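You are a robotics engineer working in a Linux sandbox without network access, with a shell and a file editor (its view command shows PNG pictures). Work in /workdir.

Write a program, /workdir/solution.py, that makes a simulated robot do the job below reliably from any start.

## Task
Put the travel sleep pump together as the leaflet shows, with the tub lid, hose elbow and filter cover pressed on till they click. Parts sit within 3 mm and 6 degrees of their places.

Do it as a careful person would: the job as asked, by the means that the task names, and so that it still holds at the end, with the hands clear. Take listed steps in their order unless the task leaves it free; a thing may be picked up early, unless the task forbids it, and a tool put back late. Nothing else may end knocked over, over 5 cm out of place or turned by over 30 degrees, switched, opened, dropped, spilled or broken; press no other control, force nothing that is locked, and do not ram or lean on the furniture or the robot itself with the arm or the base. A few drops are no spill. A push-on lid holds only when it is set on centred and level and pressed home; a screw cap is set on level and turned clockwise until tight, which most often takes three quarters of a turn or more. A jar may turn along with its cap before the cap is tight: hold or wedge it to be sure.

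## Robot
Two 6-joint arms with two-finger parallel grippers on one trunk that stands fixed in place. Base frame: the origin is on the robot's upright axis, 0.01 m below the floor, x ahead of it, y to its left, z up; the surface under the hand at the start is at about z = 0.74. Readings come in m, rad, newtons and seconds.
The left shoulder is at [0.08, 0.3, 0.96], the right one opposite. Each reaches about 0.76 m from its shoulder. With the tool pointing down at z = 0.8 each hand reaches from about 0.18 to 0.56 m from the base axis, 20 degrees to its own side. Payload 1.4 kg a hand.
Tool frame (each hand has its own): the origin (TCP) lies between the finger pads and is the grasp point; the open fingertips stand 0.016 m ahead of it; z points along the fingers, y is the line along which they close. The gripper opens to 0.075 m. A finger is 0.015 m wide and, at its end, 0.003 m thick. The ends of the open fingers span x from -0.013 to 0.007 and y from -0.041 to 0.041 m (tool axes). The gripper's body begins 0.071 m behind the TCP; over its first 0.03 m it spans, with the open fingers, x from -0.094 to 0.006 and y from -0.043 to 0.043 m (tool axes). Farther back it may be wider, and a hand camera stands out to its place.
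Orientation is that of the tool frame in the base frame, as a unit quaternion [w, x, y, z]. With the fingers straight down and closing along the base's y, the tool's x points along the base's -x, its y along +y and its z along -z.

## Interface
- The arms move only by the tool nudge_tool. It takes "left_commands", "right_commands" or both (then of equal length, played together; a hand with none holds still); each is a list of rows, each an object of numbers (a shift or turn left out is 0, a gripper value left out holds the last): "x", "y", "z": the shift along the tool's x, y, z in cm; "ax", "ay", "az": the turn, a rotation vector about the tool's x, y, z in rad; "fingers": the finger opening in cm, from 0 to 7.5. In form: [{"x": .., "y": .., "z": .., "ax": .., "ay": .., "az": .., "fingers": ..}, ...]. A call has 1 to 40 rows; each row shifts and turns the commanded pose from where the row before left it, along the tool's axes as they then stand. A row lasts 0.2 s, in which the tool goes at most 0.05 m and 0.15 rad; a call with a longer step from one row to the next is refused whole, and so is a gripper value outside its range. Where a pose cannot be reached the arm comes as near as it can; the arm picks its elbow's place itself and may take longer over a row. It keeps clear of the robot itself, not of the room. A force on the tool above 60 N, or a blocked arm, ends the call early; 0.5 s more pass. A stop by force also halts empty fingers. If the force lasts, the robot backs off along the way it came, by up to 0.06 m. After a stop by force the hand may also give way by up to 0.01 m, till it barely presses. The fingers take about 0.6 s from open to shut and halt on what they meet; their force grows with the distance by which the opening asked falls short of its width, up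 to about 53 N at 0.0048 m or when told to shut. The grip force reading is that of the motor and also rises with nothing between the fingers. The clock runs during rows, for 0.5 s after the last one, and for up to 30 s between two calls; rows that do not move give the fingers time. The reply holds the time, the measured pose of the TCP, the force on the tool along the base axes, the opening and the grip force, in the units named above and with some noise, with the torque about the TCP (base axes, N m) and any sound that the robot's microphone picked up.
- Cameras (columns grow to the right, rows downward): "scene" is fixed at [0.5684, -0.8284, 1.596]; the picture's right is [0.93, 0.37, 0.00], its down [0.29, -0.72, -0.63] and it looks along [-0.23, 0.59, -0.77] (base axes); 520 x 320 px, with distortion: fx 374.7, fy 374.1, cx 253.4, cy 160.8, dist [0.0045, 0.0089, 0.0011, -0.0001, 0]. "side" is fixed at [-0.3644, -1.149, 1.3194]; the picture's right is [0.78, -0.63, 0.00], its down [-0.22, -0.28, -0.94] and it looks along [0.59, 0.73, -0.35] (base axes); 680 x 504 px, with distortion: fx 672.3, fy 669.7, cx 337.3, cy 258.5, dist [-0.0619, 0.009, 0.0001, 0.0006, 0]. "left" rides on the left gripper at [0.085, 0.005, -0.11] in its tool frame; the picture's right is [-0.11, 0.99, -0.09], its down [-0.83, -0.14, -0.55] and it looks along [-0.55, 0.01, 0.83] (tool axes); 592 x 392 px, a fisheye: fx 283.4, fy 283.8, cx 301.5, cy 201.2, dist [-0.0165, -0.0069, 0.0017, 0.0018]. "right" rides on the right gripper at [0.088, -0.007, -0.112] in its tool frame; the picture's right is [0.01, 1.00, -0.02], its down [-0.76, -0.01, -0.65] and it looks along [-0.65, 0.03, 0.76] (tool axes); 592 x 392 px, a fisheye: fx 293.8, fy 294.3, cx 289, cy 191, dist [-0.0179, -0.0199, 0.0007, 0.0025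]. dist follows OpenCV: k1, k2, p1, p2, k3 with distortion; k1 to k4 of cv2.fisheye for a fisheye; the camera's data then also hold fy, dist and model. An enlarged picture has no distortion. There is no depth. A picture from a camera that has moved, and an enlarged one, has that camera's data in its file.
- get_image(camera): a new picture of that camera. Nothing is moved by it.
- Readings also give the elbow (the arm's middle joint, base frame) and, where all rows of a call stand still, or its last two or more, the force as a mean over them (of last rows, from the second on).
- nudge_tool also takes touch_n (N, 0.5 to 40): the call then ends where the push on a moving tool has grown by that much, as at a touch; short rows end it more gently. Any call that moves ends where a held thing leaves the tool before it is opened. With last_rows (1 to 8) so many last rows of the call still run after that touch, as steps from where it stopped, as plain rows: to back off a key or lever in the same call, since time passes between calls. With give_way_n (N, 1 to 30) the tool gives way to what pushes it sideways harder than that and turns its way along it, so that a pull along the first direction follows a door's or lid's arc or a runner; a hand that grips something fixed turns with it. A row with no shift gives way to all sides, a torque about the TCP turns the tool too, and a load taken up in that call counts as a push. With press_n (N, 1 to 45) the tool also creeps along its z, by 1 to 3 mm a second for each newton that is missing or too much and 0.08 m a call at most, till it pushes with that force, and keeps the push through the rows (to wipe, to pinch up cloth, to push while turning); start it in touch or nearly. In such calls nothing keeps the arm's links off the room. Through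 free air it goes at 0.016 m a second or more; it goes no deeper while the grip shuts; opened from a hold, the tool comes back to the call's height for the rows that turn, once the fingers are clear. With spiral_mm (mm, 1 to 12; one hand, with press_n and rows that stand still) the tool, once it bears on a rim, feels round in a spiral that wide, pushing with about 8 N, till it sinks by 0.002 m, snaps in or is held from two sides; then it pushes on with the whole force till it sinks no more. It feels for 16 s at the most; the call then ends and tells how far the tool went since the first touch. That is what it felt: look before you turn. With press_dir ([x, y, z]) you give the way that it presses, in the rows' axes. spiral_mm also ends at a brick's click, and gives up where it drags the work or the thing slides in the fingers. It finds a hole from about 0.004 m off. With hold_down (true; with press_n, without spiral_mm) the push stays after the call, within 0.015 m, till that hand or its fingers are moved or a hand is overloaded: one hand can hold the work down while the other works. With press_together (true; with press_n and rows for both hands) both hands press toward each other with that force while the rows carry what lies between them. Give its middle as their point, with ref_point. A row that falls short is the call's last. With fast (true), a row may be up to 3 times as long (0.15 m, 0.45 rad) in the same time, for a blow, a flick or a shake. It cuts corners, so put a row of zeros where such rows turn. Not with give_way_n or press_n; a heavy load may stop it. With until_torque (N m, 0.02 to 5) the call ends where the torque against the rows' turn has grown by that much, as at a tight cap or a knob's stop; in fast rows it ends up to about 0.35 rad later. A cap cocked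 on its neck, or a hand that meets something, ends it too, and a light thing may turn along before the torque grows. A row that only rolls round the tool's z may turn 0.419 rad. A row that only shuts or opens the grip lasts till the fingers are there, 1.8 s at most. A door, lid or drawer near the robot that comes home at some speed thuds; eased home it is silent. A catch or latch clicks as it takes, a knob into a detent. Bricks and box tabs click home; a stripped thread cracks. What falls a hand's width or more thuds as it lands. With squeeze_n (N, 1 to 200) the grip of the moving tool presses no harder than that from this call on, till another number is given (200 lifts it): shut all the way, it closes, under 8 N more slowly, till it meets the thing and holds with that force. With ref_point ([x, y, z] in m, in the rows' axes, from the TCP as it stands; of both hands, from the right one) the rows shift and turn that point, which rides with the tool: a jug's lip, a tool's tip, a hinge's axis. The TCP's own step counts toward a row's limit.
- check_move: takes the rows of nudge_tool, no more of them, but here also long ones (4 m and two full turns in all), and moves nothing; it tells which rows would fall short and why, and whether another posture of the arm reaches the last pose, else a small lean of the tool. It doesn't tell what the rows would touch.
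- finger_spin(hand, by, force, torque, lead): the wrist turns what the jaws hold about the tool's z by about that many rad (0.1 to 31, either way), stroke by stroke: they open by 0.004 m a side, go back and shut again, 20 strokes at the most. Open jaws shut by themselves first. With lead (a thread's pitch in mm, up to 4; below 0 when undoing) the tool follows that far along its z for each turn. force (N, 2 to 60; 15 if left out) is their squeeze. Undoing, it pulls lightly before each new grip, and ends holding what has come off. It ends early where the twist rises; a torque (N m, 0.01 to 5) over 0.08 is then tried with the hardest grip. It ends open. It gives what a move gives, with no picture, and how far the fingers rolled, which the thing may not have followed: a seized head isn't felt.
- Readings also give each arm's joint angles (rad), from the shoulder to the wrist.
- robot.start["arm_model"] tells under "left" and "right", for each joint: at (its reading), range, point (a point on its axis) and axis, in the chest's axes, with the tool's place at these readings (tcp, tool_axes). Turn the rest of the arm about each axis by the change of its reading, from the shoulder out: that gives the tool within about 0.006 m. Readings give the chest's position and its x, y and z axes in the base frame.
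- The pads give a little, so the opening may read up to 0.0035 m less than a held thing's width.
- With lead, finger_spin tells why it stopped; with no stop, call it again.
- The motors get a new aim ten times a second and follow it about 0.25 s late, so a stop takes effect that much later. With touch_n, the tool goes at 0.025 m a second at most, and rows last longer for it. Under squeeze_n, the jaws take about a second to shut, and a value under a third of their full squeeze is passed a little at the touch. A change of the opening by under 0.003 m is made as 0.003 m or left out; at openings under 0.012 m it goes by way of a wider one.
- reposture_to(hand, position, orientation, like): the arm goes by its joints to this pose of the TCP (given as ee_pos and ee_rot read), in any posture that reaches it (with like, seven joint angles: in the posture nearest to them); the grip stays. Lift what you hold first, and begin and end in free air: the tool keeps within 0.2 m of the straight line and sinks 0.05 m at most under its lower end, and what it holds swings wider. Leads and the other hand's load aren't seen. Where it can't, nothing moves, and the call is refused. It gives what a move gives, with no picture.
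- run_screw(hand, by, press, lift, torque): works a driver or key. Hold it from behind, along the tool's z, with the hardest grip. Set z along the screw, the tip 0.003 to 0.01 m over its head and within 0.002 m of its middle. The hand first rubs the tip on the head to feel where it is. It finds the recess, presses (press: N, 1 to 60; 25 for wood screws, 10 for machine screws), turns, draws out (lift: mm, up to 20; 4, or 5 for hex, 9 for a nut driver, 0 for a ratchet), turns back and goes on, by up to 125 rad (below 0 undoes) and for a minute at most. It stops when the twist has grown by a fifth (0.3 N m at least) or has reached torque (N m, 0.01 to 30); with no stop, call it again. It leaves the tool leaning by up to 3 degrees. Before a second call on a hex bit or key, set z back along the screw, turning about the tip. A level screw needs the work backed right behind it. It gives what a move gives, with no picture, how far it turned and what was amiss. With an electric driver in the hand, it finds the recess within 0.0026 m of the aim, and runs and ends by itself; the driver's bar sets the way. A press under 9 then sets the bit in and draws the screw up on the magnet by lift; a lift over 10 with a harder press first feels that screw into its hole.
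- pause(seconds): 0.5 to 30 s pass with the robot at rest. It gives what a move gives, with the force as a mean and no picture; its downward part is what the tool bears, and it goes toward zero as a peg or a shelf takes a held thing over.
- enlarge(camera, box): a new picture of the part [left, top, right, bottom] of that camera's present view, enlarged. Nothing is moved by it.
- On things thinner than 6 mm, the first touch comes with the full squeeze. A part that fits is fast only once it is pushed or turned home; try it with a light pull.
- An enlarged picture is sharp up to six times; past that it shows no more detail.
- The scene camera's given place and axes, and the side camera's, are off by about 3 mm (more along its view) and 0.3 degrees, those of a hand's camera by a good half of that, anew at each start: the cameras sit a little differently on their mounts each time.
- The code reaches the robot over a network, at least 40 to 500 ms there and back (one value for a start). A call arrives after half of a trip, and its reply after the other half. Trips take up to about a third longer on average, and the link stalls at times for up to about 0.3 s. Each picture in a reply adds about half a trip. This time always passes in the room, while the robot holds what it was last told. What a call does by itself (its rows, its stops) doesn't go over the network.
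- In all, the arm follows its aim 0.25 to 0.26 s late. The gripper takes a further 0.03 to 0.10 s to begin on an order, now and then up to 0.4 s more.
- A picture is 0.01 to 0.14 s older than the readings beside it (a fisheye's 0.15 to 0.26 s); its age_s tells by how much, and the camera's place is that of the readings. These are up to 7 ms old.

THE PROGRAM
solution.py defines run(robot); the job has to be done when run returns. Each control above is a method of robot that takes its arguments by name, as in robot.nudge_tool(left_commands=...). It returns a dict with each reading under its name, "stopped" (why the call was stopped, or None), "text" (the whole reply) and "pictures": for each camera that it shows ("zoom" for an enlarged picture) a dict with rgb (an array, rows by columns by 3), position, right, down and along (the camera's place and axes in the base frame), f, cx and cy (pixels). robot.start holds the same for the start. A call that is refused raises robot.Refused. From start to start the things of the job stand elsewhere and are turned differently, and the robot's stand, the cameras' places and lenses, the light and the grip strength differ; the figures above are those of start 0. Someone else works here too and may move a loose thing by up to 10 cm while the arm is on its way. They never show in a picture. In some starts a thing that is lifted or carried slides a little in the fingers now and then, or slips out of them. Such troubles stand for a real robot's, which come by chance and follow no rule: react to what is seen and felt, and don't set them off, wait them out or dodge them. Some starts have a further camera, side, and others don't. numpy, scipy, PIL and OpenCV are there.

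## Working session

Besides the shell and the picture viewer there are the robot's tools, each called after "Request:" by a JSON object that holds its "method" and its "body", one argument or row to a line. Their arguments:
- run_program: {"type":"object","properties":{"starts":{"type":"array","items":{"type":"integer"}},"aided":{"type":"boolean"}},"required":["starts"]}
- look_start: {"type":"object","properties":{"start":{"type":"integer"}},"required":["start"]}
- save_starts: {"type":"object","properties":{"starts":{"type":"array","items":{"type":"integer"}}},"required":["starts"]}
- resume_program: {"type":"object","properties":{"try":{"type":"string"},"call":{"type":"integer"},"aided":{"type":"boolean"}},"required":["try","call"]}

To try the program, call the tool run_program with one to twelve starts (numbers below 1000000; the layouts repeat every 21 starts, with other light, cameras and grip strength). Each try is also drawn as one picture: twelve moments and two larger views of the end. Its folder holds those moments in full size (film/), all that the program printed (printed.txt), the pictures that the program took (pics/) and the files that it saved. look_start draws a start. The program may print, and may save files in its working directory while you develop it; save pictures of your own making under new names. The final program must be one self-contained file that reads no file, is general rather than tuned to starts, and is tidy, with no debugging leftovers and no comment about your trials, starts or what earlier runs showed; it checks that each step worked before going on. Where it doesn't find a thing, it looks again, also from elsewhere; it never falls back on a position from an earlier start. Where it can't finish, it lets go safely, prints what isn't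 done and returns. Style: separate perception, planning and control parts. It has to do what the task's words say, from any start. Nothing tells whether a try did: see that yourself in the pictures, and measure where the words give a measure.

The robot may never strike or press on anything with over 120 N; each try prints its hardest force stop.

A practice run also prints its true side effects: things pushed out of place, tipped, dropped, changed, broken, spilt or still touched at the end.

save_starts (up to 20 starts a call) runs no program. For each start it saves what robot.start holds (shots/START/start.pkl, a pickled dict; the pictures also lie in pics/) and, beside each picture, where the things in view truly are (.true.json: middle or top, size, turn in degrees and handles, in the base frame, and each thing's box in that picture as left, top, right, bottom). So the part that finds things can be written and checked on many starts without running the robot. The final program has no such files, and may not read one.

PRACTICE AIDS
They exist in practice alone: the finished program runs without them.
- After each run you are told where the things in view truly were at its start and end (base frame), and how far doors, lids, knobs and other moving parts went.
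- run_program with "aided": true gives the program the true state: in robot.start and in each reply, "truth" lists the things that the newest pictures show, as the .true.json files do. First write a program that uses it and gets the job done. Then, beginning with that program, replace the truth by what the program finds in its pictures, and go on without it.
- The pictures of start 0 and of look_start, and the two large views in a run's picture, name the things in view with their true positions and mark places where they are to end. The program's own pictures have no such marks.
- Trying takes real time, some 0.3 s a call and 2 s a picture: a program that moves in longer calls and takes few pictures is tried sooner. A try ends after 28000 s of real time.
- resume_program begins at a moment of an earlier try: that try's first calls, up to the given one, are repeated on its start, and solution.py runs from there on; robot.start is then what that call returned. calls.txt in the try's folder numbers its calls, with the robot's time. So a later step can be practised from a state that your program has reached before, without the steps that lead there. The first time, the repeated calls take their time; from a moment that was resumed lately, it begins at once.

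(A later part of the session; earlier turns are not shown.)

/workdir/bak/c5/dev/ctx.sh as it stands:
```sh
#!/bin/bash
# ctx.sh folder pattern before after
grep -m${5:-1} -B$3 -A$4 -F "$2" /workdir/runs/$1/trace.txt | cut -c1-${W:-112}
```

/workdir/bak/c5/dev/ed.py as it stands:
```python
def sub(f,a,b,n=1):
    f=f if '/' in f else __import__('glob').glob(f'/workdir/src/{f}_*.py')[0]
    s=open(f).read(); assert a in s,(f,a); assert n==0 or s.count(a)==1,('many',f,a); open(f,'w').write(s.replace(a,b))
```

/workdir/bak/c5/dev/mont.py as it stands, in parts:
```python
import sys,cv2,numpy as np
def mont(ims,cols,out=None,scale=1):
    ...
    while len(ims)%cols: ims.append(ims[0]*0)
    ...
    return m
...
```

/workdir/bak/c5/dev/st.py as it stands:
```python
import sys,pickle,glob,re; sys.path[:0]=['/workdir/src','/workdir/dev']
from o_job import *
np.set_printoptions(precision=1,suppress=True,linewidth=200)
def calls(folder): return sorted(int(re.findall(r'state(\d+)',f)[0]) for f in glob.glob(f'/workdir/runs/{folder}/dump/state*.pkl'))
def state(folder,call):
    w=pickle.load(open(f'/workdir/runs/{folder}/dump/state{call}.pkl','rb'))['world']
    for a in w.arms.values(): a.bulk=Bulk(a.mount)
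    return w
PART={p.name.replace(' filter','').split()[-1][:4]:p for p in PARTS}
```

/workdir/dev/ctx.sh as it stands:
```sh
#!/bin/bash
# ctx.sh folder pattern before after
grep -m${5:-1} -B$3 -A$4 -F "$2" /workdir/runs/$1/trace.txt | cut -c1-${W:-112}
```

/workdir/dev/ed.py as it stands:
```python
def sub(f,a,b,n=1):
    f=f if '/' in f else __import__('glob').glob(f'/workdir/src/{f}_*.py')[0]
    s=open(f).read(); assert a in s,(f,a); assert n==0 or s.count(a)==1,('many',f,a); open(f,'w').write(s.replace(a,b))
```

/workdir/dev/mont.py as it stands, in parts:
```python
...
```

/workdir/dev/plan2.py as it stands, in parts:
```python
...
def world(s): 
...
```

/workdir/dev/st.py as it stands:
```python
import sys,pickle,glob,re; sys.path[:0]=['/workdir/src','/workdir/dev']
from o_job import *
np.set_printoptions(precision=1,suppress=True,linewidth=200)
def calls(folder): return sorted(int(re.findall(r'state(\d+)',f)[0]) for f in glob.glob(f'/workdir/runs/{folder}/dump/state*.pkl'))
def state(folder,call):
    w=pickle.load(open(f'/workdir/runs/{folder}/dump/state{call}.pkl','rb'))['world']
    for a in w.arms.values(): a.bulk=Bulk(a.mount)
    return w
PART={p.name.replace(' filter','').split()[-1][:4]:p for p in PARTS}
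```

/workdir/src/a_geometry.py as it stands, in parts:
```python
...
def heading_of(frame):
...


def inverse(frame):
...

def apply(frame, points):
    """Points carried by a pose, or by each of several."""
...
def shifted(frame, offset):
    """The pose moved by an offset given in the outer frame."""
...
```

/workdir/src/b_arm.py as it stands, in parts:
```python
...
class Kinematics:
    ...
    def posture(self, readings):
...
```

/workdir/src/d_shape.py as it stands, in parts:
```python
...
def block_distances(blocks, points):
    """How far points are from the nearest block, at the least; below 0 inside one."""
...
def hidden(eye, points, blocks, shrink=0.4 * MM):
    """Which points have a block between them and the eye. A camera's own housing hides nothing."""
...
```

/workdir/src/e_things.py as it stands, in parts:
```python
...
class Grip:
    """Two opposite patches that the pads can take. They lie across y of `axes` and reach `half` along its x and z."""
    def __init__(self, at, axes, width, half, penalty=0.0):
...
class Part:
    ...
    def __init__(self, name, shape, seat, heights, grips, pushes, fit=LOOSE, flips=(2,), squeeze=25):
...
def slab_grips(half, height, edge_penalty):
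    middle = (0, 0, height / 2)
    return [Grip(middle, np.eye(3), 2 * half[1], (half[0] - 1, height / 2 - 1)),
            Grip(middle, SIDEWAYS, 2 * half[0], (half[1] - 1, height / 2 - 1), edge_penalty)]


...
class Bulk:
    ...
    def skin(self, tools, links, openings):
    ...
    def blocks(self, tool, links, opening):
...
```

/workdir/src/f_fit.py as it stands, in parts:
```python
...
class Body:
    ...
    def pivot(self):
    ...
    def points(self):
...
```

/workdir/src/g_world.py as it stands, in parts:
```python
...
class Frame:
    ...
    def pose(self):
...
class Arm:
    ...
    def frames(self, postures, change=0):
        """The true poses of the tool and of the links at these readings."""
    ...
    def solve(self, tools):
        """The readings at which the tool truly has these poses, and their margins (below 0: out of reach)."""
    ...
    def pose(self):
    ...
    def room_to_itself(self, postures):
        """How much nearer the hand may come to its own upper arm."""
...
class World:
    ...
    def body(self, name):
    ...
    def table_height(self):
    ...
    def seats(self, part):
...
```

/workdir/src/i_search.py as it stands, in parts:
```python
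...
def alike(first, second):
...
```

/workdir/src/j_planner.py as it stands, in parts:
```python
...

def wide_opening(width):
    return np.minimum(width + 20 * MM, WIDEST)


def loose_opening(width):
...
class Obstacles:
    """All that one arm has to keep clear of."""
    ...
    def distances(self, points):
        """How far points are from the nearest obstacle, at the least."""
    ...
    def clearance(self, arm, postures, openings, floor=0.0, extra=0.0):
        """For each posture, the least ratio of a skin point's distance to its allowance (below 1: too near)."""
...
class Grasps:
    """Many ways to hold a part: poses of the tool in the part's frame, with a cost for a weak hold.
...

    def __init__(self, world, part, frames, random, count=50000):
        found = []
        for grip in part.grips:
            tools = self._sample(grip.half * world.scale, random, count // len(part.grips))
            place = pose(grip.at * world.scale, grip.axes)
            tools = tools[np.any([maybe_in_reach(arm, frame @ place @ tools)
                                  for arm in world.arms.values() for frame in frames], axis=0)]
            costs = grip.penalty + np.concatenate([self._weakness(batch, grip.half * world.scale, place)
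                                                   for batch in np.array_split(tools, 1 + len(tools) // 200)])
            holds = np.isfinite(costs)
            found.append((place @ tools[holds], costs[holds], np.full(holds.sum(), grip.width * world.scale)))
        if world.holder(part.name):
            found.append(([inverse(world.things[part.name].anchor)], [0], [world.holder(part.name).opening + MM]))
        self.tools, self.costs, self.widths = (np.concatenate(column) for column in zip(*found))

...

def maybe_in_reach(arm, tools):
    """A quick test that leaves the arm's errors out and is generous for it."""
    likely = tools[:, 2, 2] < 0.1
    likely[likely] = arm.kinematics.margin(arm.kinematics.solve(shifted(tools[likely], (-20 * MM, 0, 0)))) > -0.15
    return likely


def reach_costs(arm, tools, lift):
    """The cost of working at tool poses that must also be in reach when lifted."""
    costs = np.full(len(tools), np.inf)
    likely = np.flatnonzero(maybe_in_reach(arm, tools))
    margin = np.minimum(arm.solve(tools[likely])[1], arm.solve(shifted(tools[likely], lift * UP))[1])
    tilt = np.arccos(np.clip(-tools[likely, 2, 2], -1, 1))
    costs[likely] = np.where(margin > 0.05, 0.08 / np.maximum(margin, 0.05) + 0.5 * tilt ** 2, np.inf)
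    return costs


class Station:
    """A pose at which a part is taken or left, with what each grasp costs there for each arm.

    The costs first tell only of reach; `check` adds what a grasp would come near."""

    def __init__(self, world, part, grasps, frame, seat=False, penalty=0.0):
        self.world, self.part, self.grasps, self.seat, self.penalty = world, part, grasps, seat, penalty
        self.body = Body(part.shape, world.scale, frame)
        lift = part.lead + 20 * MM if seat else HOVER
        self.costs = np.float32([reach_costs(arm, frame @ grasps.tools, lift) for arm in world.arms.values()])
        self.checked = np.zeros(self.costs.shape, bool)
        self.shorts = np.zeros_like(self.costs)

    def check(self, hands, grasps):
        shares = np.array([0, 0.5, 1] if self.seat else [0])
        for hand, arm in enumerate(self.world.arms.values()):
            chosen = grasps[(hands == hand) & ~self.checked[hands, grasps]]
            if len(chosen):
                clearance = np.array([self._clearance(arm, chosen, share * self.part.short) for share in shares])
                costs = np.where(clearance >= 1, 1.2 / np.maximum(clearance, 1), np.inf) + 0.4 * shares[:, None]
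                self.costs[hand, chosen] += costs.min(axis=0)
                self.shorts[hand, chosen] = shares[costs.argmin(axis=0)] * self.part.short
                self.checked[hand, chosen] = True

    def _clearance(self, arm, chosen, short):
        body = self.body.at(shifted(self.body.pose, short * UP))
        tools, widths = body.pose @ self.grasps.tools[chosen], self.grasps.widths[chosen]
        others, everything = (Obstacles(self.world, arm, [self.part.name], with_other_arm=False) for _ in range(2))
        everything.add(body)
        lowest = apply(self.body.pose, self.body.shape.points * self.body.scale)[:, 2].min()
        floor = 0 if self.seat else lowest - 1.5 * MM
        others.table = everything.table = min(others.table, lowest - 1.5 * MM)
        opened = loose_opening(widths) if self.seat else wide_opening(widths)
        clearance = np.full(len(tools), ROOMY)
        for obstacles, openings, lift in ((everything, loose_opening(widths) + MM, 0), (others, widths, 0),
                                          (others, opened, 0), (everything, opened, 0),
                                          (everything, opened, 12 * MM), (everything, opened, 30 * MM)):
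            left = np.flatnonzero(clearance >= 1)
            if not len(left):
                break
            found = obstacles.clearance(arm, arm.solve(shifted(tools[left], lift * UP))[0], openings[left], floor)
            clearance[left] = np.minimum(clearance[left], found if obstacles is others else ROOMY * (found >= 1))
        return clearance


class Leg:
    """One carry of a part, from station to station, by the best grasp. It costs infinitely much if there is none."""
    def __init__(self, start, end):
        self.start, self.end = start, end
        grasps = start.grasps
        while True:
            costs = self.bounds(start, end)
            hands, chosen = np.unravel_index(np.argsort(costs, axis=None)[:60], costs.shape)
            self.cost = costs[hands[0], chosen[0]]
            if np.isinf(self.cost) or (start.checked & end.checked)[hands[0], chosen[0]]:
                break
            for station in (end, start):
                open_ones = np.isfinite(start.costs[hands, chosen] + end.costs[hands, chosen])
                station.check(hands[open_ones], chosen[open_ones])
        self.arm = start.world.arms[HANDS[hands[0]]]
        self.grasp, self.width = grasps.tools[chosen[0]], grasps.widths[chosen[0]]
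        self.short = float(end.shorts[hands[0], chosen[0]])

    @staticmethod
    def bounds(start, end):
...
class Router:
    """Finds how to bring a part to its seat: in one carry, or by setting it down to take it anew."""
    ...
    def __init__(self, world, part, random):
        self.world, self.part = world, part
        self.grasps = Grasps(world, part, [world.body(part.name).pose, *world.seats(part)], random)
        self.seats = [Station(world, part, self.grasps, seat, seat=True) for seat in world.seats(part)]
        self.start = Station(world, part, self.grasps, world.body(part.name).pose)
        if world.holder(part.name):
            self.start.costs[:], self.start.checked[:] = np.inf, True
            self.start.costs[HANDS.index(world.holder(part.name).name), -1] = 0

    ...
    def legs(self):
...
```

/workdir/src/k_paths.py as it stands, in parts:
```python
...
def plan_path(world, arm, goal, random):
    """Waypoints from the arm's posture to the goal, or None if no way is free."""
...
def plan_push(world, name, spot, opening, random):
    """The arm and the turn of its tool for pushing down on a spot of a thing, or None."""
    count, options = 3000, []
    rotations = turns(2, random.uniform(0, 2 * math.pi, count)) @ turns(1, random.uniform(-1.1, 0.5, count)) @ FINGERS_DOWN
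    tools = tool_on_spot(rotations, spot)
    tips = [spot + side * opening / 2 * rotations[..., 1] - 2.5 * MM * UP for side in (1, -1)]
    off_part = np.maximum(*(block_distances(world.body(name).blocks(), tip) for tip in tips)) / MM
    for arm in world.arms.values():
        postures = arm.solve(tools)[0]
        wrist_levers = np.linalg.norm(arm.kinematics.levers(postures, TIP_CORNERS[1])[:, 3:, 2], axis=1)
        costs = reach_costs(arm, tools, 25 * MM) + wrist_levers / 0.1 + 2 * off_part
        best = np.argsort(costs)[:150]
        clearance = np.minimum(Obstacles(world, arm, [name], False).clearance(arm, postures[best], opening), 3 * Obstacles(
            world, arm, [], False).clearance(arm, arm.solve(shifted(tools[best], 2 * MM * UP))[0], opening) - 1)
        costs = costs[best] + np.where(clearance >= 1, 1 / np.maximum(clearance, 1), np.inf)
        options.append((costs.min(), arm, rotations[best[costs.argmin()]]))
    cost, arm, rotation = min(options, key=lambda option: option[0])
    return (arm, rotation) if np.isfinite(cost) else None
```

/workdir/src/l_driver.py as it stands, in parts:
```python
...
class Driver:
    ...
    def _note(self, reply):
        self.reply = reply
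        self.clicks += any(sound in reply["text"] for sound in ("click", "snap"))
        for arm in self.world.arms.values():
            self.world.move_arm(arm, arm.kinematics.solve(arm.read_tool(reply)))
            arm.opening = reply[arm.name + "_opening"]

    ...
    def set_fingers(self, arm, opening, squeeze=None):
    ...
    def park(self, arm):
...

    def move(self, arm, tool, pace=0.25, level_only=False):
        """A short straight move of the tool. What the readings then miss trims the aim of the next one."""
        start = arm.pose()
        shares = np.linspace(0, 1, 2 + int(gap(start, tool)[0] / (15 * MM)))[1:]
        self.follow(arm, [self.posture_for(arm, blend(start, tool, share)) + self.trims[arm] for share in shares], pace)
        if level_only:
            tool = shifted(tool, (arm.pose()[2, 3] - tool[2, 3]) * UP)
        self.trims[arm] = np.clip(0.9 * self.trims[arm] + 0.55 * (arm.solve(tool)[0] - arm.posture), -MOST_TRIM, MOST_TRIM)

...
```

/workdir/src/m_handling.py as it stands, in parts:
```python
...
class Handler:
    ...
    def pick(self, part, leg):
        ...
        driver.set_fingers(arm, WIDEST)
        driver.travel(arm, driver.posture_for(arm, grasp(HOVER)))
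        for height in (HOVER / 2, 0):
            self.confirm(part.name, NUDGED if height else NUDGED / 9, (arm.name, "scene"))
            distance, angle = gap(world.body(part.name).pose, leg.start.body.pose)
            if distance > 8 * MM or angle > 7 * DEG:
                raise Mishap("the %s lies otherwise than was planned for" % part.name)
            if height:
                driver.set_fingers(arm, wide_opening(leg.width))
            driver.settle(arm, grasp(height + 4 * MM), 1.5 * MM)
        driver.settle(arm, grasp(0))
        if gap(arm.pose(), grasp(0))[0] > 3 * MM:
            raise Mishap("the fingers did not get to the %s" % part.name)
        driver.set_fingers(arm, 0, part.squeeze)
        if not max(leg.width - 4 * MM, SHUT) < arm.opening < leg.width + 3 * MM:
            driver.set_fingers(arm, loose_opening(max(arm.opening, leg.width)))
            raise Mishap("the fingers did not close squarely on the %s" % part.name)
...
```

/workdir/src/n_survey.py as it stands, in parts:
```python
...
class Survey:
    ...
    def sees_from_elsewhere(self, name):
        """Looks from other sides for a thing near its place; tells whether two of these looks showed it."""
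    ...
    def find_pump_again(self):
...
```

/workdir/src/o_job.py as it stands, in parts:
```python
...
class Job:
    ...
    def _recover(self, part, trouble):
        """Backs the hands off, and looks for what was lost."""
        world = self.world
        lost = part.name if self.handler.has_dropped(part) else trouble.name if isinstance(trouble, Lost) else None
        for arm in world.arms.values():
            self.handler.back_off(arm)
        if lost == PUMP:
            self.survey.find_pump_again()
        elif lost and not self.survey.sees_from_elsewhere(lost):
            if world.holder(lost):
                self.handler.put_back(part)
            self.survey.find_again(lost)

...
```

```bash
cd /workdir/dev && export OPENBLAS_NUM_THREADS=1; cat > /tmp/a.py <<'EOF'
import sys; sys.path.insert(0,'/workdir/dev')
from why import *
w=state('030_start49',329); p=PART['elbo']; R=Router(w,p,np.random.default_rng(0))
np.set_printoptions(precision=2)
for st in R.stops:
    if np.isinf(Leg(R.start,st).cost): continue
    B=st.body.pose
    print(st.body.pivot()[:2],B[:3,2],[sum(np.isfinite(Leg.bounds(st,s2).min()) for s2 in R.stops if s2.body.pose[2,k]*sg>.9) for k,sg in((2,1),(0,-1))],[sum(np.isfinite(Leg(st,s2).cost) for s2 in R.stops if s2.body.pose[2,k]*sg>.9) for k,sg in((2,1),(0,-1))])
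EOF
python /tmp/a.py | sed 's/np.int64//g' &
cat > /tmp/b.py <<'EOF'
import sys; sys.path.insert(0,'/workdir/dev')
from why import *
import k_paths
np.set_printoptions(precision=2)
for c in (296,332,334):
  w=state('030_start52',c); arm=w.arms['left']; o=Obstacles(w,arm)
  print(c,arm.posture,arm.pose()[:3,3],w.arms['right'].pose()[:3,3],o.clearance(arm,arm.posture[None],arm.opening),'self',arm.room_to_itself(arm.posture[None]),'noarm',Obstacles(w,arm,with_other_arm=False).clearance(arm,arm.posture[None],arm.opening),o.sides)
  P=arm.skin(arm.posture[None],arm.opening)[0]; d=o.distances(P); i=np.argmin(d/arm.bulk.allowance); print('  ',i,len(arm.bulk.points),P[i],d[i], plan_path(w,arm,arm.home,np.random.default_rng(0)) is not None)
EOF
python /tmp/b.py; wait
```

```text
296 [-0.62  0.71  1.31  1.07  0.06 -1.5 ] [0.4  0.02 0.86] [ 0.49 -0.15  0.96] [4.] self [0.17] noarm [4.] (np.float64(-0.5780993450546242), np.float64(0.4381231168026364))
   809 800 [0.16 0.18 1.13] 0.1125720596313477 True
332 [-0.23 -0.86  1.98  1.4  -0.23 -0.57] [0.15 0.21 1.08] [0.36 0.21 0.79] [2.96] self [0.03] noarm [2.96] (np.float64(-0.5780993450546242), np.float64(0.4381231168026364))
   802 800 [-0.2   0.39  1.17] 0.044437388491097685 False
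334 [-0.23 -0.86  1.98  1.4  -0.23 -0.57] [0.15 0.21 1.08] [0.34 0.18 0.91] [2.96] self [0.03] noarm [2.96] (np.float64(-0.5780993450546242), np.float64(0.4381231168026364))
   802 800 [-0.2   0.39  1.17] 0.04443086178249478 False
[0.33 0.21] [-0.08 -1.    0.  ] [(30), (15)] [(0), (0)]
[0.33 0.21] [ 0.43 -0.9   0.  ] [(25), (16)] [(0), (0)]
[0.33 0.21] [ 0.83 -0.56  0.  ] [(10), (14)] [(0), (0)]
[0.33 0.21] [ 1.   -0.08  0.  ] [(17), (21)] [(0), (0)]
[0.33 0.21] [0.9  0.43 0.  ] [(19), (25)] [(0), (0)]
[0.33 0.21] [0.56 0.83 0.  ] [(22), (26)] [(0), (0)]
[0.3 0. ] [-0.56 -0.83  0.  ] [(25), (7)] [(0), (0)]
[0.3 0. ] [-0.08 -1.    0.  ] [(30), (8)] [(0), (0)]
[0.3 0. ] [ 0.43 -0.9   0.  ] [(18), (7)] [(0), (0)]
[0.3 0. ] [ 0.83 -0.56  0.  ] [(2), (9)] [(0), (0)]
[ 0.36 -0.2 ] [-0.08 -1.    0.  ] [(18), (7)] [(0), (0)]
[ 0.36 -0.2 ] [ 0.43 -0.9   0.  ] [(0), (9)] [(0), (0)]
[ 0.36 -0.2 ] [ 0.83 -0.56  0.  ] [(4), (16)] [(0), (0)]
[ 0.36 -0.2 ] [ 1.   -0.08  0.  ] [(14), (15)] [(0), (0)]
```

```bash
cd /workdir && cat > /tmp/e.py <<'EOF'
import sys; sys.path.insert(0,'/workdir/dev')
from ed import sub
sub('j','''def wide_opening(width):
    return np.minimum(width + 20 * MM, WIDEST)
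''','''def wide_opening(width, cramp=0.0):
    return np.clip(width + (20 - 12 * cramp) * MM, 12.5 * MM, WIDEST)
''')
sub('j','def __init__(self, world, part, frames, random, count=50000):','def __init__(self, world, part, random, count=50000):')
sub('j','''            tools = tools[np.any([maybe_in_reach(arm, frame @ place @ tools)
                                  for arm in world.arms.values() for frame in frames], axis=0)]
''','')
sub('j','Grasps(world, part, [world.body(part.name).pose, *world.seats(part)], random)','Grasps(world, part, random)')
sub('j','''def maybe_in_reach(arm, tools):
    """A quick test that leaves the arm's errors out and is generous for it."""
    likely = tools[:, 2, 2] < 0.1
    likely[likely] = arm.kinematics.margin(arm.kinematics.solve(shifted(tools[likely], (-20 * MM, 0, 0)))) > -0.15
    return likely


def reach_costs(arm, tools, lift):
    """The cost of working at tool poses that must also be in reach when lifted."""
    costs = np.full(len(tools), np.inf)
    likely = np.flatnonzero(maybe_in_reach(arm, tools))
    margin = np.minimum(arm.solve(tools[likely])[1], arm.solve(shifted(tools[likely], lift * UP))[1])
    tilt = np.arccos(np.clip(-tools[likely, 2, 2], -1, 1))
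    costs[likely] = np.where(margin > 0.05, 0.08 / np.maximum(margin, 0.05) + 0.5 * tilt ** 2, np.inf)
    return costs
''','''def reach_costs(world, arm, tools, lift):
    """The cost of working at tool poses that must also be in reach when lifted."""
    lowest = (tools[:, 2, :3] @ arm.bulk.outermost.T).min(axis=1) + tools[:, 2, 3]
    margin = np.where((tools[:, 2, 2] < 0.1) & (lowest > world.table_height() - 5 * MM), np.inf, 0)
    for height in (0, lift):
        left = margin > 0.05
        margin[left] = np.minimum(margin[left], arm.solve(shifted(tools[left], height * UP))[1])
    tilt = np.arccos(np.clip(-tools[:, 2, 2], -1, 1))
    crossing = np.maximum(-tools[:, 1, 3] * np.sign(arm.kinematics.foot[1]) - 0.1, 0)
    return np.where(margin > 0.05, 0.08 / np.maximum(margin, 0.05) + 0.5 * tilt ** 2 + crossing / 0.1, np.inf)
''')
sub('k','reach_costs(arm, tools','reach_costs(world, arm, tools')
sub('j','''    The costs first tell only of reach; `check` adds what a grasp would come near."""
''','''    The costs first tell only of reach; `check` adds what a grasp would come near. Where it is cramped
    (from 0 to 1), the hand lets go short of a seat, and elsewhere it comes with a narrower opening."""
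''')
sub('j','''        lift = part.lead + 20 * MM if seat else HOVER
        self.costs = np.float32([reach_costs(arm, frame @ grasps.tools, lift) for arm in world.arms.values()])
        self.checked = np.zeros(self.costs.shape, bool)
        self.shorts = np.zeros_like(self.costs)

    def check(self, hands, grasps):
        shares = np.array([0, 0.5, 1] if self.seat else [0])
        for hand, arm in enumerate(self.world.arms.values()):
            chosen = grasps[(hands == hand) & ~self.checked[hands, grasps]]
            if len(chosen):
                clearance = np.array([self._clearance(arm, chosen, share * self.part.short) for share in shares])
                costs = np.where(clearance >= 1, 1.2 / np.maximum(clearance, 1), np.inf) + 0.4 * shares[:, None]
                self.costs[hand, chosen] += costs.min(axis=0)
                self.shorts[hand, chosen] = shares[costs.argmin(axis=0)] * self.part.short
                self.checked[hand, chosen] = True

    def _clearance(self, arm, chosen, short):
        body = self.body.at(shifted(self.body.pose, short * UP))
''','''        tools, lift = frame @ grasps.tools, part.lead + 20 * MM if seat else HOVER
        self.costs = np.float32([reach_costs(world, arm, tools, lift) for arm in world.arms.values()])
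        self.checked = np.zeros(self.costs.shape, bool)
        self.cramps = np.zeros(self.costs.shape, np.float16)

    def check(self, hands, grasps):
        cramps = np.array([0, 0.5, 1])
        for hand, arm in enumerate(self.world.arms.values()):
            chosen = grasps[(hands == hand) & ~self.checked[hands, grasps]]
            clearance = np.zeros((len(cramps), len(chosen)))
            for row, cramp in enumerate(cramps):
                tight = clearance.max(axis=0) < (ROOMY if self.seat else 1)
                if tight.any():
                    clearance[row, tight] = self._clearance(arm, chosen[tight], cramp)
            costs = np.where(clearance >= 1, 1.2 / np.maximum(clearance, 1), np.inf)
            costs += cramps[:, None] * (0.4 if self.seat else 1.5)
            self.costs[hand, chosen] += costs.min(axis=0)
            self.cramps[hand, chosen] = cramps[costs.argmin(axis=0)]
            self.checked[hand, chosen] = True

    def _clearance(self, arm, chosen, cramp):
        body = self.body.at(shifted(self.body.pose, self.seat * cramp * self.part.short * UP))
''')
sub('j','opened = loose_opening(widths) if self.seat else wide_opening(widths)','opened = loose_opening(widths) if self.seat else wide_opening(widths, cramp)')
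sub('j','''        self.short = float(end.shorts[hands[0], chosen[0]])
''','''        self.opening = float(wide_opening(self.width, float(start.cramps[hands[0], chosen[0]])))
        self.short = end.seat * float(end.cramps[hands[0], chosen[0]]) * end.part.short
''')
sub('j','''            hands, chosen = np.unravel_index(np.argsort(costs, axis=None)[:60], costs.shape)
''','''            hopeful = np.append(np.flatnonzero(np.isfinite(costs)), 0)
            hands, chosen = np.unravel_index(hopeful[np.argsort(costs.flat[hopeful])[:60]], costs.shape)
''')
sub('m','driver.set_fingers(arm, wide_opening(leg.width))','driver.set_fingers(arm, leg.opening)')
sub('j','def wide_opening(width, cramp=0.0):','def wide_opening(width, cramp):')
sub('e','''            Grip(middle, SIDEWAYS, 2 * half[0], (half[1] - 1, height / 2 - 1), edge_penalty)]
''','''            Grip(middle, SIDEWAYS, 2 * half[0], (half[1] - 1, height / 2 - 1), edge_penalty)] * 2 + [
            Grip(middle, FRONT, height, (half[0] / 2, half[1] - 1), edge_penalty)]
''')
sub('o','''        if lost == PUMP:
            self.survey.find_pump_again()
        elif lost and not self.survey.sees_from_elsewhere(lost):''','''        if lost is None:
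            self.driver.park_both()
        elif lost == PUMP:
            self.survey.find_pump_again()
        elif not self.survey.sees_from_elsewhere(lost):''')
sub('l','''    def move(self, arm, tool,''','''    def park_both(self):
        """One arm may be in the other's way at first."""
        for hand in HANDS * 2:
            self.park(self.world.arms[hand])

    def move(self, arm, tool,''')
sub('n','''        for arm in self.world.arms.values():
            self.driver.park(arm)
''','''        self.driver.park_both()
''')
EOF
python /tmp/e.py; cat > dev/route.py <<'EOF'
from why import *
def show(L): return '+'.join(f'{l.arm.name[0].upper()}{l.width*1e3:.0f}/{l.opening*1e3:.0f}({tilt(l.start.body.pose@l.grasp):.0f},{tilt(l.end.body.pose@l.grasp):.0f}){l.cost:.1f}@{l.end.body.pose[0,3]:.2f},{l.end.body.pose[1,3]:.2f}' for l in L)
if __name__=='__main__':
  for a in sys.argv[1:]:
    f,c,k=a.split(':'); c=min(calls(f),key=lambda x:abs(x-int(c))); w=state(f,c); t=time.time()
    print(a,show(Router(w,PART[k],np.random.default_rng(0)).legs()),'%.0fs'%(time.time()-t),flush=True)
EOF
cd dev; export OPENBLAS_NUM_THREADS=1; python route.py 030_start49:329:elbo 030_start52:296:elbo & python route.py 030_start51:491:coar 028_start47:351:elbo; wait
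```

```text
030_start49:329:elbo L44/64(44,44)5.2@0.31,0.02+R44/64(49,-41)5.2@0.35,-0.21+R25/45(28,28)2.0@0.59,-0.14 12s
030_start51:491:coar L28/42(23,23)5.1@0.34,0.18+L42/62(-36,54)5.1@0.53,0.12 17s
030_start52:296:elbo R20/40(28,34)6.5@0.36,0.17+L44/64(-36,54)4.4@0.40,0.03 15s
028_start47:351:elbo R47/67(17,16)4.0@0.28,-0.03+L47/67(47,-43)3.2@0.45,0.17 17s
```

Request:
{"method": "run_program", "body": {
  "starts": [54,55,56,57]
}}

```text
start 54: the program ran to its end; ended at 1066 s after 677 calls; force stops 0; side effects: none; picture: runs/031_start54/film.png
truly, at the start (base frame, m): travel sleep pump middle [0.5, 0.021, 0.779], turned 163.0 degrees; water tub middle [0.587, -0.25, 0.77], turned 31.0 degrees; baffle middle [0.516, -0.284, 0.766], turned 104.0 degrees; tub seal middle [0.414, -0.295, 0.754], turned -88.0 degrees; pleated filter middle [0.512, 0.254, 0.756], turned -60.0 degrees; coarse filter middle [0.576, 0.219, 0.756], turned -88.0 degrees; tub lid middle [0.529, -0.375, 0.768], turned -126.0 degrees; hose elbow middle [0.707, 0.237, 0.754], turned 77.0 degrees; filter cover middle [0.481, 0.33, 0.758], turned 145.0 degrees; parts board middle [0.476, -0.339, 0.744], turned -88.0 degrees
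truly, at the end (base frame, m): travel sleep pump middle [0.5, 0.021, 0.779], turned 163.0 degrees; water tub middle [0.439, 0.04, 0.778], turned 163.0 degrees; baffle middle [0.44, 0.04, 0.778], turned 163.0 degrees; tub seal middle [0.44, 0.04, 0.808], turned -17.0 degrees; pleated filter middle [0.535, -0.014, 0.827], turned -17.0 degrees; coarse filter middle [0.532, -0.027, 0.827], turned 163.0 degrees; tub lid middle [0.439, 0.04, 0.823], turned -17.0 degrees; hose elbow middle [0.436, 0.03, 0.846], turned 163.0 degrees; filter cover middle [0.533, -0.022, 0.829], turned 163.0 degrees; parts board middle [0.476, -0.339, 0.744], turned -88.0 degrees
The pump is put together.
! [227] no hand can push on the tub seal; ! [236] no hand can push on the tub seal; ! [242] no hand can push on the tub seal; ! [248] no hand can push on the tub seal; elbox2; push plea; coarx2; push coar
cpu 122 mem 376 calls 677

start 55: the program ran to its end; ended at 928 s after 690 calls; force stops 0; side effects: none; picture: runs/031_start55/film.png
truly, at the start (base frame, m): travel sleep pump middle [0.479, 0.106, 0.781], turned -39.0 degrees; water tub middle [0.503, -0.235, 0.772], turned -174.0 degrees; baffle middle [0.593, -0.091, 0.767], turned -28.0 degrees; tub seal middle [0.488, -0.127, 0.754], turned -74.0 degrees; pleated filter middle [0.373, 0.358, 0.757], turned 83.0 degrees; coarse filter middle [0.415, 0.345, 0.757], turned -95.0 degrees; tub lid middle [0.625, -0.169, 0.769], turned -60.0 degrees; hose elbow middle [0.528, 0.4, 0.754], turned -62.0 degrees; filter cover middle [0.362, 0.445, 0.759], turned 61.0 degrees; parts board middle [0.477, 0.396, 0.743], turned -88.0 degrees; parts board middle [0.561, -0.156, 0.745], turned -74.0 degrees
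truly, at the end (base frame, m): travel sleep pump middle [0.479, 0.105, 0.781], turned -40.0 degrees; water tub middle [0.529, 0.063, 0.78], turned 140.0 degrees; baffle middle [0.529, 0.063, 0.779], turned -40.0 degrees; tub seal middle [0.53, 0.063, 0.811], turned -39.0 degrees; pleated filter middle [0.459, 0.153, 0.831], turned -40.0 degrees; coarse filter middle [0.468, 0.163, 0.831], turned -40.0 degrees; tub lid middle [0.529, 0.063, 0.826], turned -39.0 degrees; hose elbow middle [0.536, 0.071, 0.85], turned -39.0 degrees; filter cover middle [0.465, 0.159, 0.833], turned -40.0 degrees; parts board middle [0.477, 0.396, 0.743], turned -88.0 degrees; parts board middle [0.561, -0.156, 0.745], turned -74.0 degrees
The pump is put together.
push seal; elbox3; ! [337] the left hand met something; elbox3; elbox2; push coar
cpu 141 mem 370 calls 690

start 56: the program ran to its end; ended at 920 s after 642 calls; force stops 0; side effects: none; picture: runs/031_start56/film.png
truly, at the start (base frame, m): travel sleep pump middle [0.44, -0.198, 0.777], turned -9.0 degrees; water tub middle [0.347, -0.52, 0.768], turned 103.0 degrees; baffle middle [0.568, -0.411, 0.763], turned 124.0 degrees; tub seal middle [0.406, -0.4, 0.749], turned 67.0 degrees; pleated filter middle [0.443, 0.04, 0.752], turned 46.0 degrees; coarse filter middle [0.544, 0.054, 0.752], turned 27.0 degrees; tub lid middle [0.514, -0.543, 0.764], turned 39.0 degrees; hose elbow middle [0.673, 0.116, 0.749], turned 142.0 degrees; filter cover middle [0.581, 0.149, 0.754], turned -42.0 degrees; parts board middle [0.468, -0.459, 0.739], turned -102.0 degrees
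truly, at the end (base frame, m): travel sleep pump middle [0.44, -0.198, 0.777], turned -9.0 degrees; water tub middle [0.508, -0.209, 0.776], turned 171.0 degrees; baffle middle [0.508, -0.21, 0.775], turned 171.0 degrees; tub seal middle [0.508, -0.209, 0.808], turned 171.0 degrees; pleated filter middle [0.397, -0.166, 0.83], turned -9.0 degrees; coarse filter middle [0.399, -0.152, 0.83], turned -9.0 degrees; tub lid middle [0.508, -0.209, 0.824], turned 171.0 degrees; hose elbow middle [0.509, -0.199, 0.85], turned -9.0 degrees; filter cover middle [0.398, -0.158, 0.832], turned -9.0 degrees; parts board middle [0.468, -0.459, 0.739], turned -102.0 degrees
The pump is put together.
push seal; elbox3; elbox2; push coar
cpu 130 mem 398 calls 642

start 57: the program ran to its end; ended at 961 s after 574 calls; force stops 0; side effects: none; picture: runs/031_start57/film.png
truly, at the start (base frame, m): travel sleep pump middle [0.543, -0.005, 0.775], turned -42.0 degrees; water tub middle [0.506, -0.353, 0.766], turned -59.0 degrees; baffle middle [0.648, -0.209, 0.762], turned 58.0 degrees; tub seal middle [0.535, -0.226, 0.75], turned -134.0 degrees; pleated filter middle [0.458, 0.247, 0.753], turned -44.0 degrees; coarse filter middle [0.492, 0.283, 0.753], turned 45.0 degrees; tub lid middle [0.672, -0.289, 0.764], turned -80.0 degrees; hose elbow middle [0.554, 0.363, 0.75], turned 78.0 degrees; filter cover middle [0.429, 0.356, 0.754], turned 132.0 degrees; parts board middle [0.53, 0.314, 0.739], turned -62.0 degrees
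truly, at the end (base frame, m): travel sleep pump middle [0.544, -0.004, 0.775], turned -41.0 degrees; water tub middle [0.591, -0.045, 0.774], turned -41.0 degrees; baffle middle [0.591, -0.045, 0.773], turned 139.0 degrees; tub seal middle [0.591, -0.045, 0.802], turned -41.0 degrees; pleated filter middle [0.527, 0.04, 0.821], turned -41.0 degrees; coarse filter middle [0.535, 0.05, 0.821], turned 139.0 degrees; tub lid middle [0.591, -0.045, 0.817], turned -41.0 degrees; hose elbow middle [0.597, -0.038, 0.839], turned -42.0 degrees; filter cover middle [0.532, 0.046, 0.823], turned 139.0 degrees; parts board middle [0.53, 0.314, 0.739], turned -62.0 degrees
The pump is put together.
push seal; elbox2; push coar
cpu 85 mem 371 calls 574
```

```bash
cd /workdir; ls runs/031_start54; grep -E "^## (misfit|push|HOME|!|route)" runs/031_start54/trace.txt | cut -c4-70 | sed -n 7,18p; W=125 dev/ctx.sh 031_start55 "[337]" 12 3; for s in 53 55 56 57; do grep -E "^## (misfit|push|HOME|!)" runs/03[01]_start$s/trace.txt | cut -c4-60 | tr '\n' ';' | sed 's/misfit //g;s/HOME [a-z]* */H/g'; echo; done
```

```text
calls.txt
dump
film
film.png
joints.txt
ov
pics
printed.txt
solution.py
trace.txt
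route seal R7(12,12)3.8 short 3.0 tcp [24.6  1.1 19.7]
misfit [-1.4 0.0 1.2|-0.1 2.7 0.0] p2.6
! [227] no hand can push on the tub seal
misfit [-1.4 0.1 1.1|-0.1 2.8 0.0] p2.6
! [236] no hand can push on the tub seal
! [242] no hand can push on the tub seal
misfit [-1.4 0.1 1.2|-0.1 2.9 0.0] p2.6
! [248] no hand can push on the tub seal
HOME tub seal
route lid R56(29,29)2.6 short 0.0 tcp [ 0.   5.4 24.6]
misfit [-0.4 -0.4 -0.7|-0.0 -0.2 -0.1] p-0.6
HOME tub lid
t414 r travel<stand_by z172.4 e(-0 -0 1) F(-0 1 2) o74.6 
t415 l set_fingers<pick z207.8 e(-0 0 -0) F(-4 -0 -0) o74.9 
t420 l travel<pick z80.2 e(-0 0 2) F(2 -0 2) o74.9 
  fit110 left hose elbow sup 0.83 shown 0.81 [0.6 -1.1 -1.6|-1.0 1.0 -0.5] r0.30 c1.00 
  fit111 scene hose elbow sup 0.73 shown 0.79 [2.5 -0.9 -1.1|0.4 -0.6 0.1] r0.19 c0.80 
t422 l set_fingers<pick z79.5 e(0 0 1) F(-6 -0 1) o67.3 
t424 l settle<pick z61.6 e(0 -0 2) F(-1 1 2) o67.3 
  fit112 left hose elbow sup 0.84 shown 0.80 [-0.5 -0.7 0.1|-0.2 0.1 -0.2] r0.32 c1.00 
  fit113 scene hose elbow sup 0.72 shown 0.72 [0.2 -0.1 -0.2|0.4 -0.2 0.2] r0.17 c0.79 
t426 l settle<pick z37.3 e(1 1 2) F(1 -1 2) o67.3 
t427 l settle<pick z36.2 e(1 0 5) F(5 1 9) o67.0 
t428 l settle<pick z35.7 e(1 0 7) F(3 1 11) o67.0 
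## ! [337] the left hand met something
t432 l rise<back_off z169.5 e(0 1 -1) F(-5 -1 -2) o67.3 
t436 l travel<park z248.0 e(1 1 -1) F(4 1 1) o67.3 
t438 r travel<park z247.0 e(1 1 -1) F(1 -0 -1) o74.6 
[0.1 -0.8 -0.1|-0.2 -0.2 0.0] p0.2;Htub;[0.2 0.8 0.1|0.3 0.1 -0.1] p0.1;H;[1.1 0.3 2.2|-0.2 -0.2 0.2] p2.5;[1.1 0.3 2.3|-0.2 -0.2 0.2] p2.6;push seal;[0.2 -0.5 -0.1|-0.1 0.1 0.1] p0.0;Hseal;[0.4 0.3 -0.7|-0.1 0.4 -0.1] p-0.4;Hlid;[-0.3 -0.8 0.3|-0.1 0.0 -0.2] p0.4;Helbow;[0.3 -0.0 0.1|-0.3 0.2 0.2] p0.1;Hfilter;[-0.3 0.1 4.6|0.2 0.1 0.1] p4.7;push coar;[0.2 0.1 -0.1|0.4 0.0 0.2] p-0.1;Hfilter;[0.2 -0.2 -0.9|-0.0 0.2 -0.6] p-0.8;Hcover;
[-0.5 -0.7 0.1|-0.2 0.2 -0.0] p0.4;Htub;[0.4 -0.1 0.6|-0.0 0.0 0.3] p0.6;H;[0.7 0.4 2.2|0.1 -0.2 0.0] p2.4;push seal;[0.5 -0.8 0.1|-0.1 0.2 0.0] p0.3;Hseal;[-0.2 0.4 -0.5|-0.1 0.2 -0.0] p-0.3;Hlid;! [337] the left hand met something;[-0.3 -1.1 0.2|0.1 -0.2 0.7] p0.3;Helbow;[-0.5 0.2 0.3|0.8 0.1 -0.2] p0.4;Hfilter;[0.0 -0.2 2.1|-0.7 -0.0 -0.4] p2.2;[0.1 -0.3 2.1|-0.7 0.0 -0.4] p2.2;push coar;[-0.2 -0.1 -0.1|-0.4 -0.1 -0.2] p-0.1;Hfilter;[-0.0 -0.1 -0.6|0.1 0.0 -0.0] p-0.6;Hcover;
[0.2 -0.2 -0.2|-0.3 0.1 -0.0] p0.2;Htub;[0.7 -0.4 -0.3|-0.2 -0.3 0.1] p-0.2;H;[0.5 -0.4 2.3|-0.2 -0.6 0.2] p2.8;[0.5 -0.5 2.3|-0.2 -0.6 0.2] p2.8;push seal;[0.5 -0.1 0.0|0.2 0.3 0.1] p0.4;Hseal;[0.5 0.1 -0.7|-0.3 -0.0 0.0] p-0.4;Hlid;[-0.4 -0.5 -0.6|-0.2 0.2 0.0] p-0.5;Helbow;[-0.2 -0.2 0.3|0.0 0.1 -0.1] p0.3;Hfilter;[-0.0 -1.8 1.8|-2.3 -0.0 -0.2] p2.0;push coar;[-0.3 -0.4 -0.2|-0.6 -0.1 -0.3] p-0.0;Hfilter;[0.1 -0.0 -0.5|-0.1 0.1 0.1] p-0.4;Hcover;
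[-0.6 -0.7 0.2|-0.2 0.1 0.0] p0.5;Htub;[0.6 -0.2 0.2|0.3 -0.2 0.0] p0.2;H;[-0.1 -1.0 2.6|-0.0 -0.1 0.2] p2.6;[-0.2 -1.0 2.5|-0.0 -0.1 0.2] p2.6;push seal;[-0.4 -0.7 0.0|-0.1 0.3 0.3] p0.2;Hseal;[-0.4 -0.5 -0.4|-0.1 0.4 0.0] p-0.1;Hlid;[0.3 0.3 -0.2|-0.2 0.0 -1.3] p-0.1;Helbow;[0.1 0.1 0.1|-0.0 -0.2 0.0] p0.1;Hfilter;[0.2 0.1 6.2|-0.3 0.4 -0.5] p6.4;[0.2 0.2 6.2|-0.3 0.4 -0.5] p6.4;push coar;[0.1 0.1 -0.2|0.1 0.3 -0.3] p-0.1;Hfilter;[-0.2 0.2 -0.6|0.0 0.3 0.1] p-0.4;Hcover;
```

```bash
cd /workdir/dev && export OPENBLAS_NUM_THREADS=1; grep "route elbo" ../runs/031_start55/trace.txt; cat > near.py <<'EOF'
from st import *
# near.py folder statecall time hand : what is nearest to the hand at that time
f,c,t,h=sys.argv[1:5]; c=min(calls(f),key=lambda x:abs(x-int(c))); w=state(f,c); arm=w.arms[h]
rows=[l.split() for l in open(f'/workdir/runs/{f}/joints.txt') if not l.startswith('SEEN')]
r=min((r for r in rows if r[1]==h),key=lambda r:abs(float(r[0])-float(t))); q=np.array(r[3:9],float); print(r[:3],q.round(2).tolist(),'tau',r[15:21],'F',r[21:24])
P=arm.skin(q[None],float(sys.argv[5])*MM)[0]; T=arm.frames(q)[0]
out=[]
for n in w.things:
    d=block_distances(w.body(n).blocks(),P); i=d.argmin(); out.append((d[i]*1e3,n,apply(inverse(T),P[i])*1e3,w.body(n).pivot()*1e3))
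i=P[:,2].argmin(); out.append(((P[i,2]-w.table_height())*1e3,'table',apply(inverse(T),P[i])*1e3,P[i]*1e3))
for o in sorted(out,key=lambda o:o[0])[:5]: print('%.1f'%o[0],*o[1:])
print('tool',T[:3,3]*1e3,'x',T[:3,0],'z',T[:3,2])
EOF
python near.py 031_start55 341 428 left 67; python mont.py ../view/a.jpg 3 .8 ../runs/031_start55/ov/{110,112,113}.jpg
```

```text
## route elbo L48(17,16)4.0+R48(-34,56)4.7+L48(27,27)2.0 short 0.0 tcp [11.7 10.3 21.9]
## route elbo L48(17,16)4.0+R48(-36,55)4.7+L48(24,24)2.0 short 0.0 tcp [11.4 10.3 25.8]
## route elbo R48(-35,56)4.7+L48(32,32)2.1 short 0.0 tcp [ 7.9 10.3 36. ]
## route elbo L48(25,26)2.1 short 0.0 tcp [-3.7 10.3 34.1]
['428.1', 'left', 'settle<pick'] [0.16, 1.03, 1.12, 0.85, 0.18, -0.3] tau ['0.2556', '-5.6409', '-3.6677', '-0.8846', '-0.1236', '-0.1228'] F ['3.0', '1.0', '10.6']
8.0 hose elbow [-5.9 33.5 11.9] [536.1 399.4 755.8]
16.1 table [  6.5 -36.5  16. ] [549.8 366.1 750.8]
61.8 coarse filter [  7.   45.5 -57. ] [422.4 346.6 757.6]
71.6 pleated filter [  94.4   -7.6 -103.8] [380.4 358.2 758.6]
76.5 pump [  91.9   -8.8 -138.3] [485.2 106.6 781.8]
tool [535.2 398.  770.8] x [-0.9 -0.4 -0.3] z [ 0.2  0.2 -1. ]
```

View /workdir/view/a.jpg

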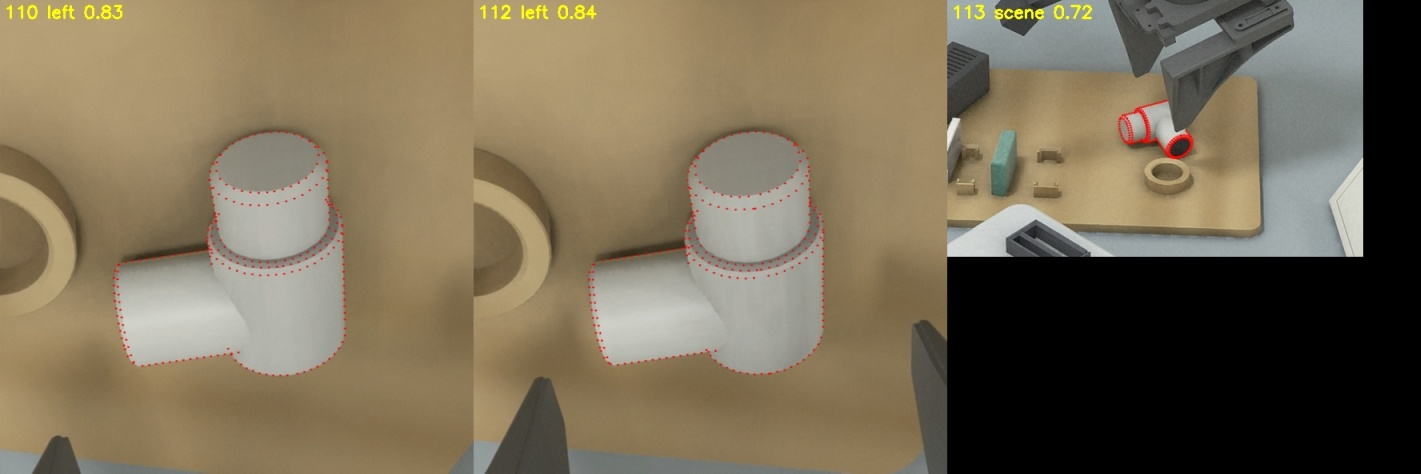

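```bash
cd /workdir/dev && export OPENBLAS_NUM_THREADS=1; cat > /tmp/a.py <<'EOF'
import sys; sys.path.insert(0,'/workdir/dev')
from st import *
import os
for f in sorted(glob.glob('/workdir/runs/028*')+glob.glob('/workdir/runs/03*')):
    f=os.path.basename(f); w=state(f,calls(f)[0])
    print(f,[ (n[:3],*(w.body(n).pose[:2,3]*1e3).round().astype(int).tolist(),round(heading_of(w.body(n).pose)/DEG)) if n in w.things else None for n in (*BOARDS,LEAFLET)])
EOF
python /tmp/a.py; grep -E "search.*board|MISS" ../runs/031_start55/trace.txt | cut -c1-170
```

```text
028_start44 [('tub', 545, -284, -92), ('fil', 533, 299, -85), ('lea', 706, 12, 0)]
028_start46 [('tub', 520, 273, -86), ('fil', 528, -290, -90), ('lea', 721, -15, 4)]
028_start47 [('tub', 611, 320, -111), ('fil', 467, -239, 83), ('lea', 680, -41, -7)]
028_start48 [('tub', 615, -211, 102), ('fil', 500, 361, -101), ('lea', 732, 140, 7)]
030_start49 [('tub', 504, -419, -103), ('fil', 503, -419, -103), ('lea', 691, -155, -6)]
030_start51 [('tub', 554, 325, 87), ('fil', 549, -192, 103), ('lea', 742, 44, 4)]
030_start52 [('tub', 577, 181, 74), ('fil', 483, -283, 90), ('lea', 698, -116, -14)]
030_start53 [('tub', 477, -186, -59), ('fil', 488, 295, -79), ('lea', 701, 74, 3)]
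031_start54 [('tub', 478, -340, -88), ('fil', 611, 298, -81), ('lea', 706, -69, 0)]
031_start55 [('tub', 568, -155, -74), ('fil', 568, -154, -74), ('lea', 705, 144, 10)]
031_start56 [('tub', 468, -464, -102), ('fil', 549, 84, -90), ('lea', 695, -251, -12)]
031_start57 [('tub', 608, -252, -80), ('fil', 531, 319, -62), ('lea', 753, 94, 8)]
  search tub board 6 views  2.8s [24 22 22] at [ 568 -155  745] [14 22 20] at [ 568 -155  746]
  search filter board 6 views  2.9s [23 29 25] at [ 568 -154  743] [22 25 28] at [483 398 743]
  search tub board 6 views  2.8s [25 22 24] at [ 568 -155  745] [11 22 20] at [ 568 -155  746]
```

```bash
cd /workdir && cat > /tmp/e.py <<'EOF'
import sys; sys.path.insert(0,'/workdir/dev')
from ed import sub
sub('i','''        if (not any(alike(body, other) for _, other in places) and hidden(eye, body.points(), blocks).mean() < 0.6
                and np.mean(block_distances(blocks, body.points()) < 0) < 0.2):
            places.append((score, body))
    return places
''','''        if (not any(alike(body, other) for _, other in places) and has_room(body, blocks)
                and hidden(eye, body.points(), blocks).mean() < 0.6):
            places.append((score, body))
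    return places


def has_room(body, blocks):
    """Whether a body can be where it is without lying in something else."""
    foot = body.pose[None, :3, 3] + 3 * MM * UP
    return np.mean(block_distances(blocks, body.points()) < 0) < 0.2 and block_distances(blocks, foot)[0] > 0
''')
sub('k','''        clearance = np.minimum(Obstacles(world, arm, [name], False).clearance(arm, postures[best], opening), 3 * Obstacles(
            world, arm, [], False).clearance(arm, arm.solve(shifted(tools[best], 2 * MM * UP))[0], opening) - 1)
''','''        others, everything = (Obstacles(world, arm, without, with_other_arm=False) for without in ([name], []))
        just_above = arm.solve(shifted(tools[best], 4 * MM * UP))[0]
        clearance = np.minimum(others.clearance(arm, postures[best], opening),
                               2 * everything.clearance(arm, just_above, opening) - 1.5)
''')
EOF
python /tmp/e.py; cd dev; OPENBLAS_NUM_THREADS=1 python -c "
from why import *
w=state('031_start54',[c for c in calls('031_start54') if c>227][0]); p=PART['seal']
for s,o in p.pushes: print(plan_push(w,p.name,apply(w.body(p.name).pose,s*w.scale),o*w.scale,np.random.default_rng(0)) is not None)
"
```

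```text
True
True
```

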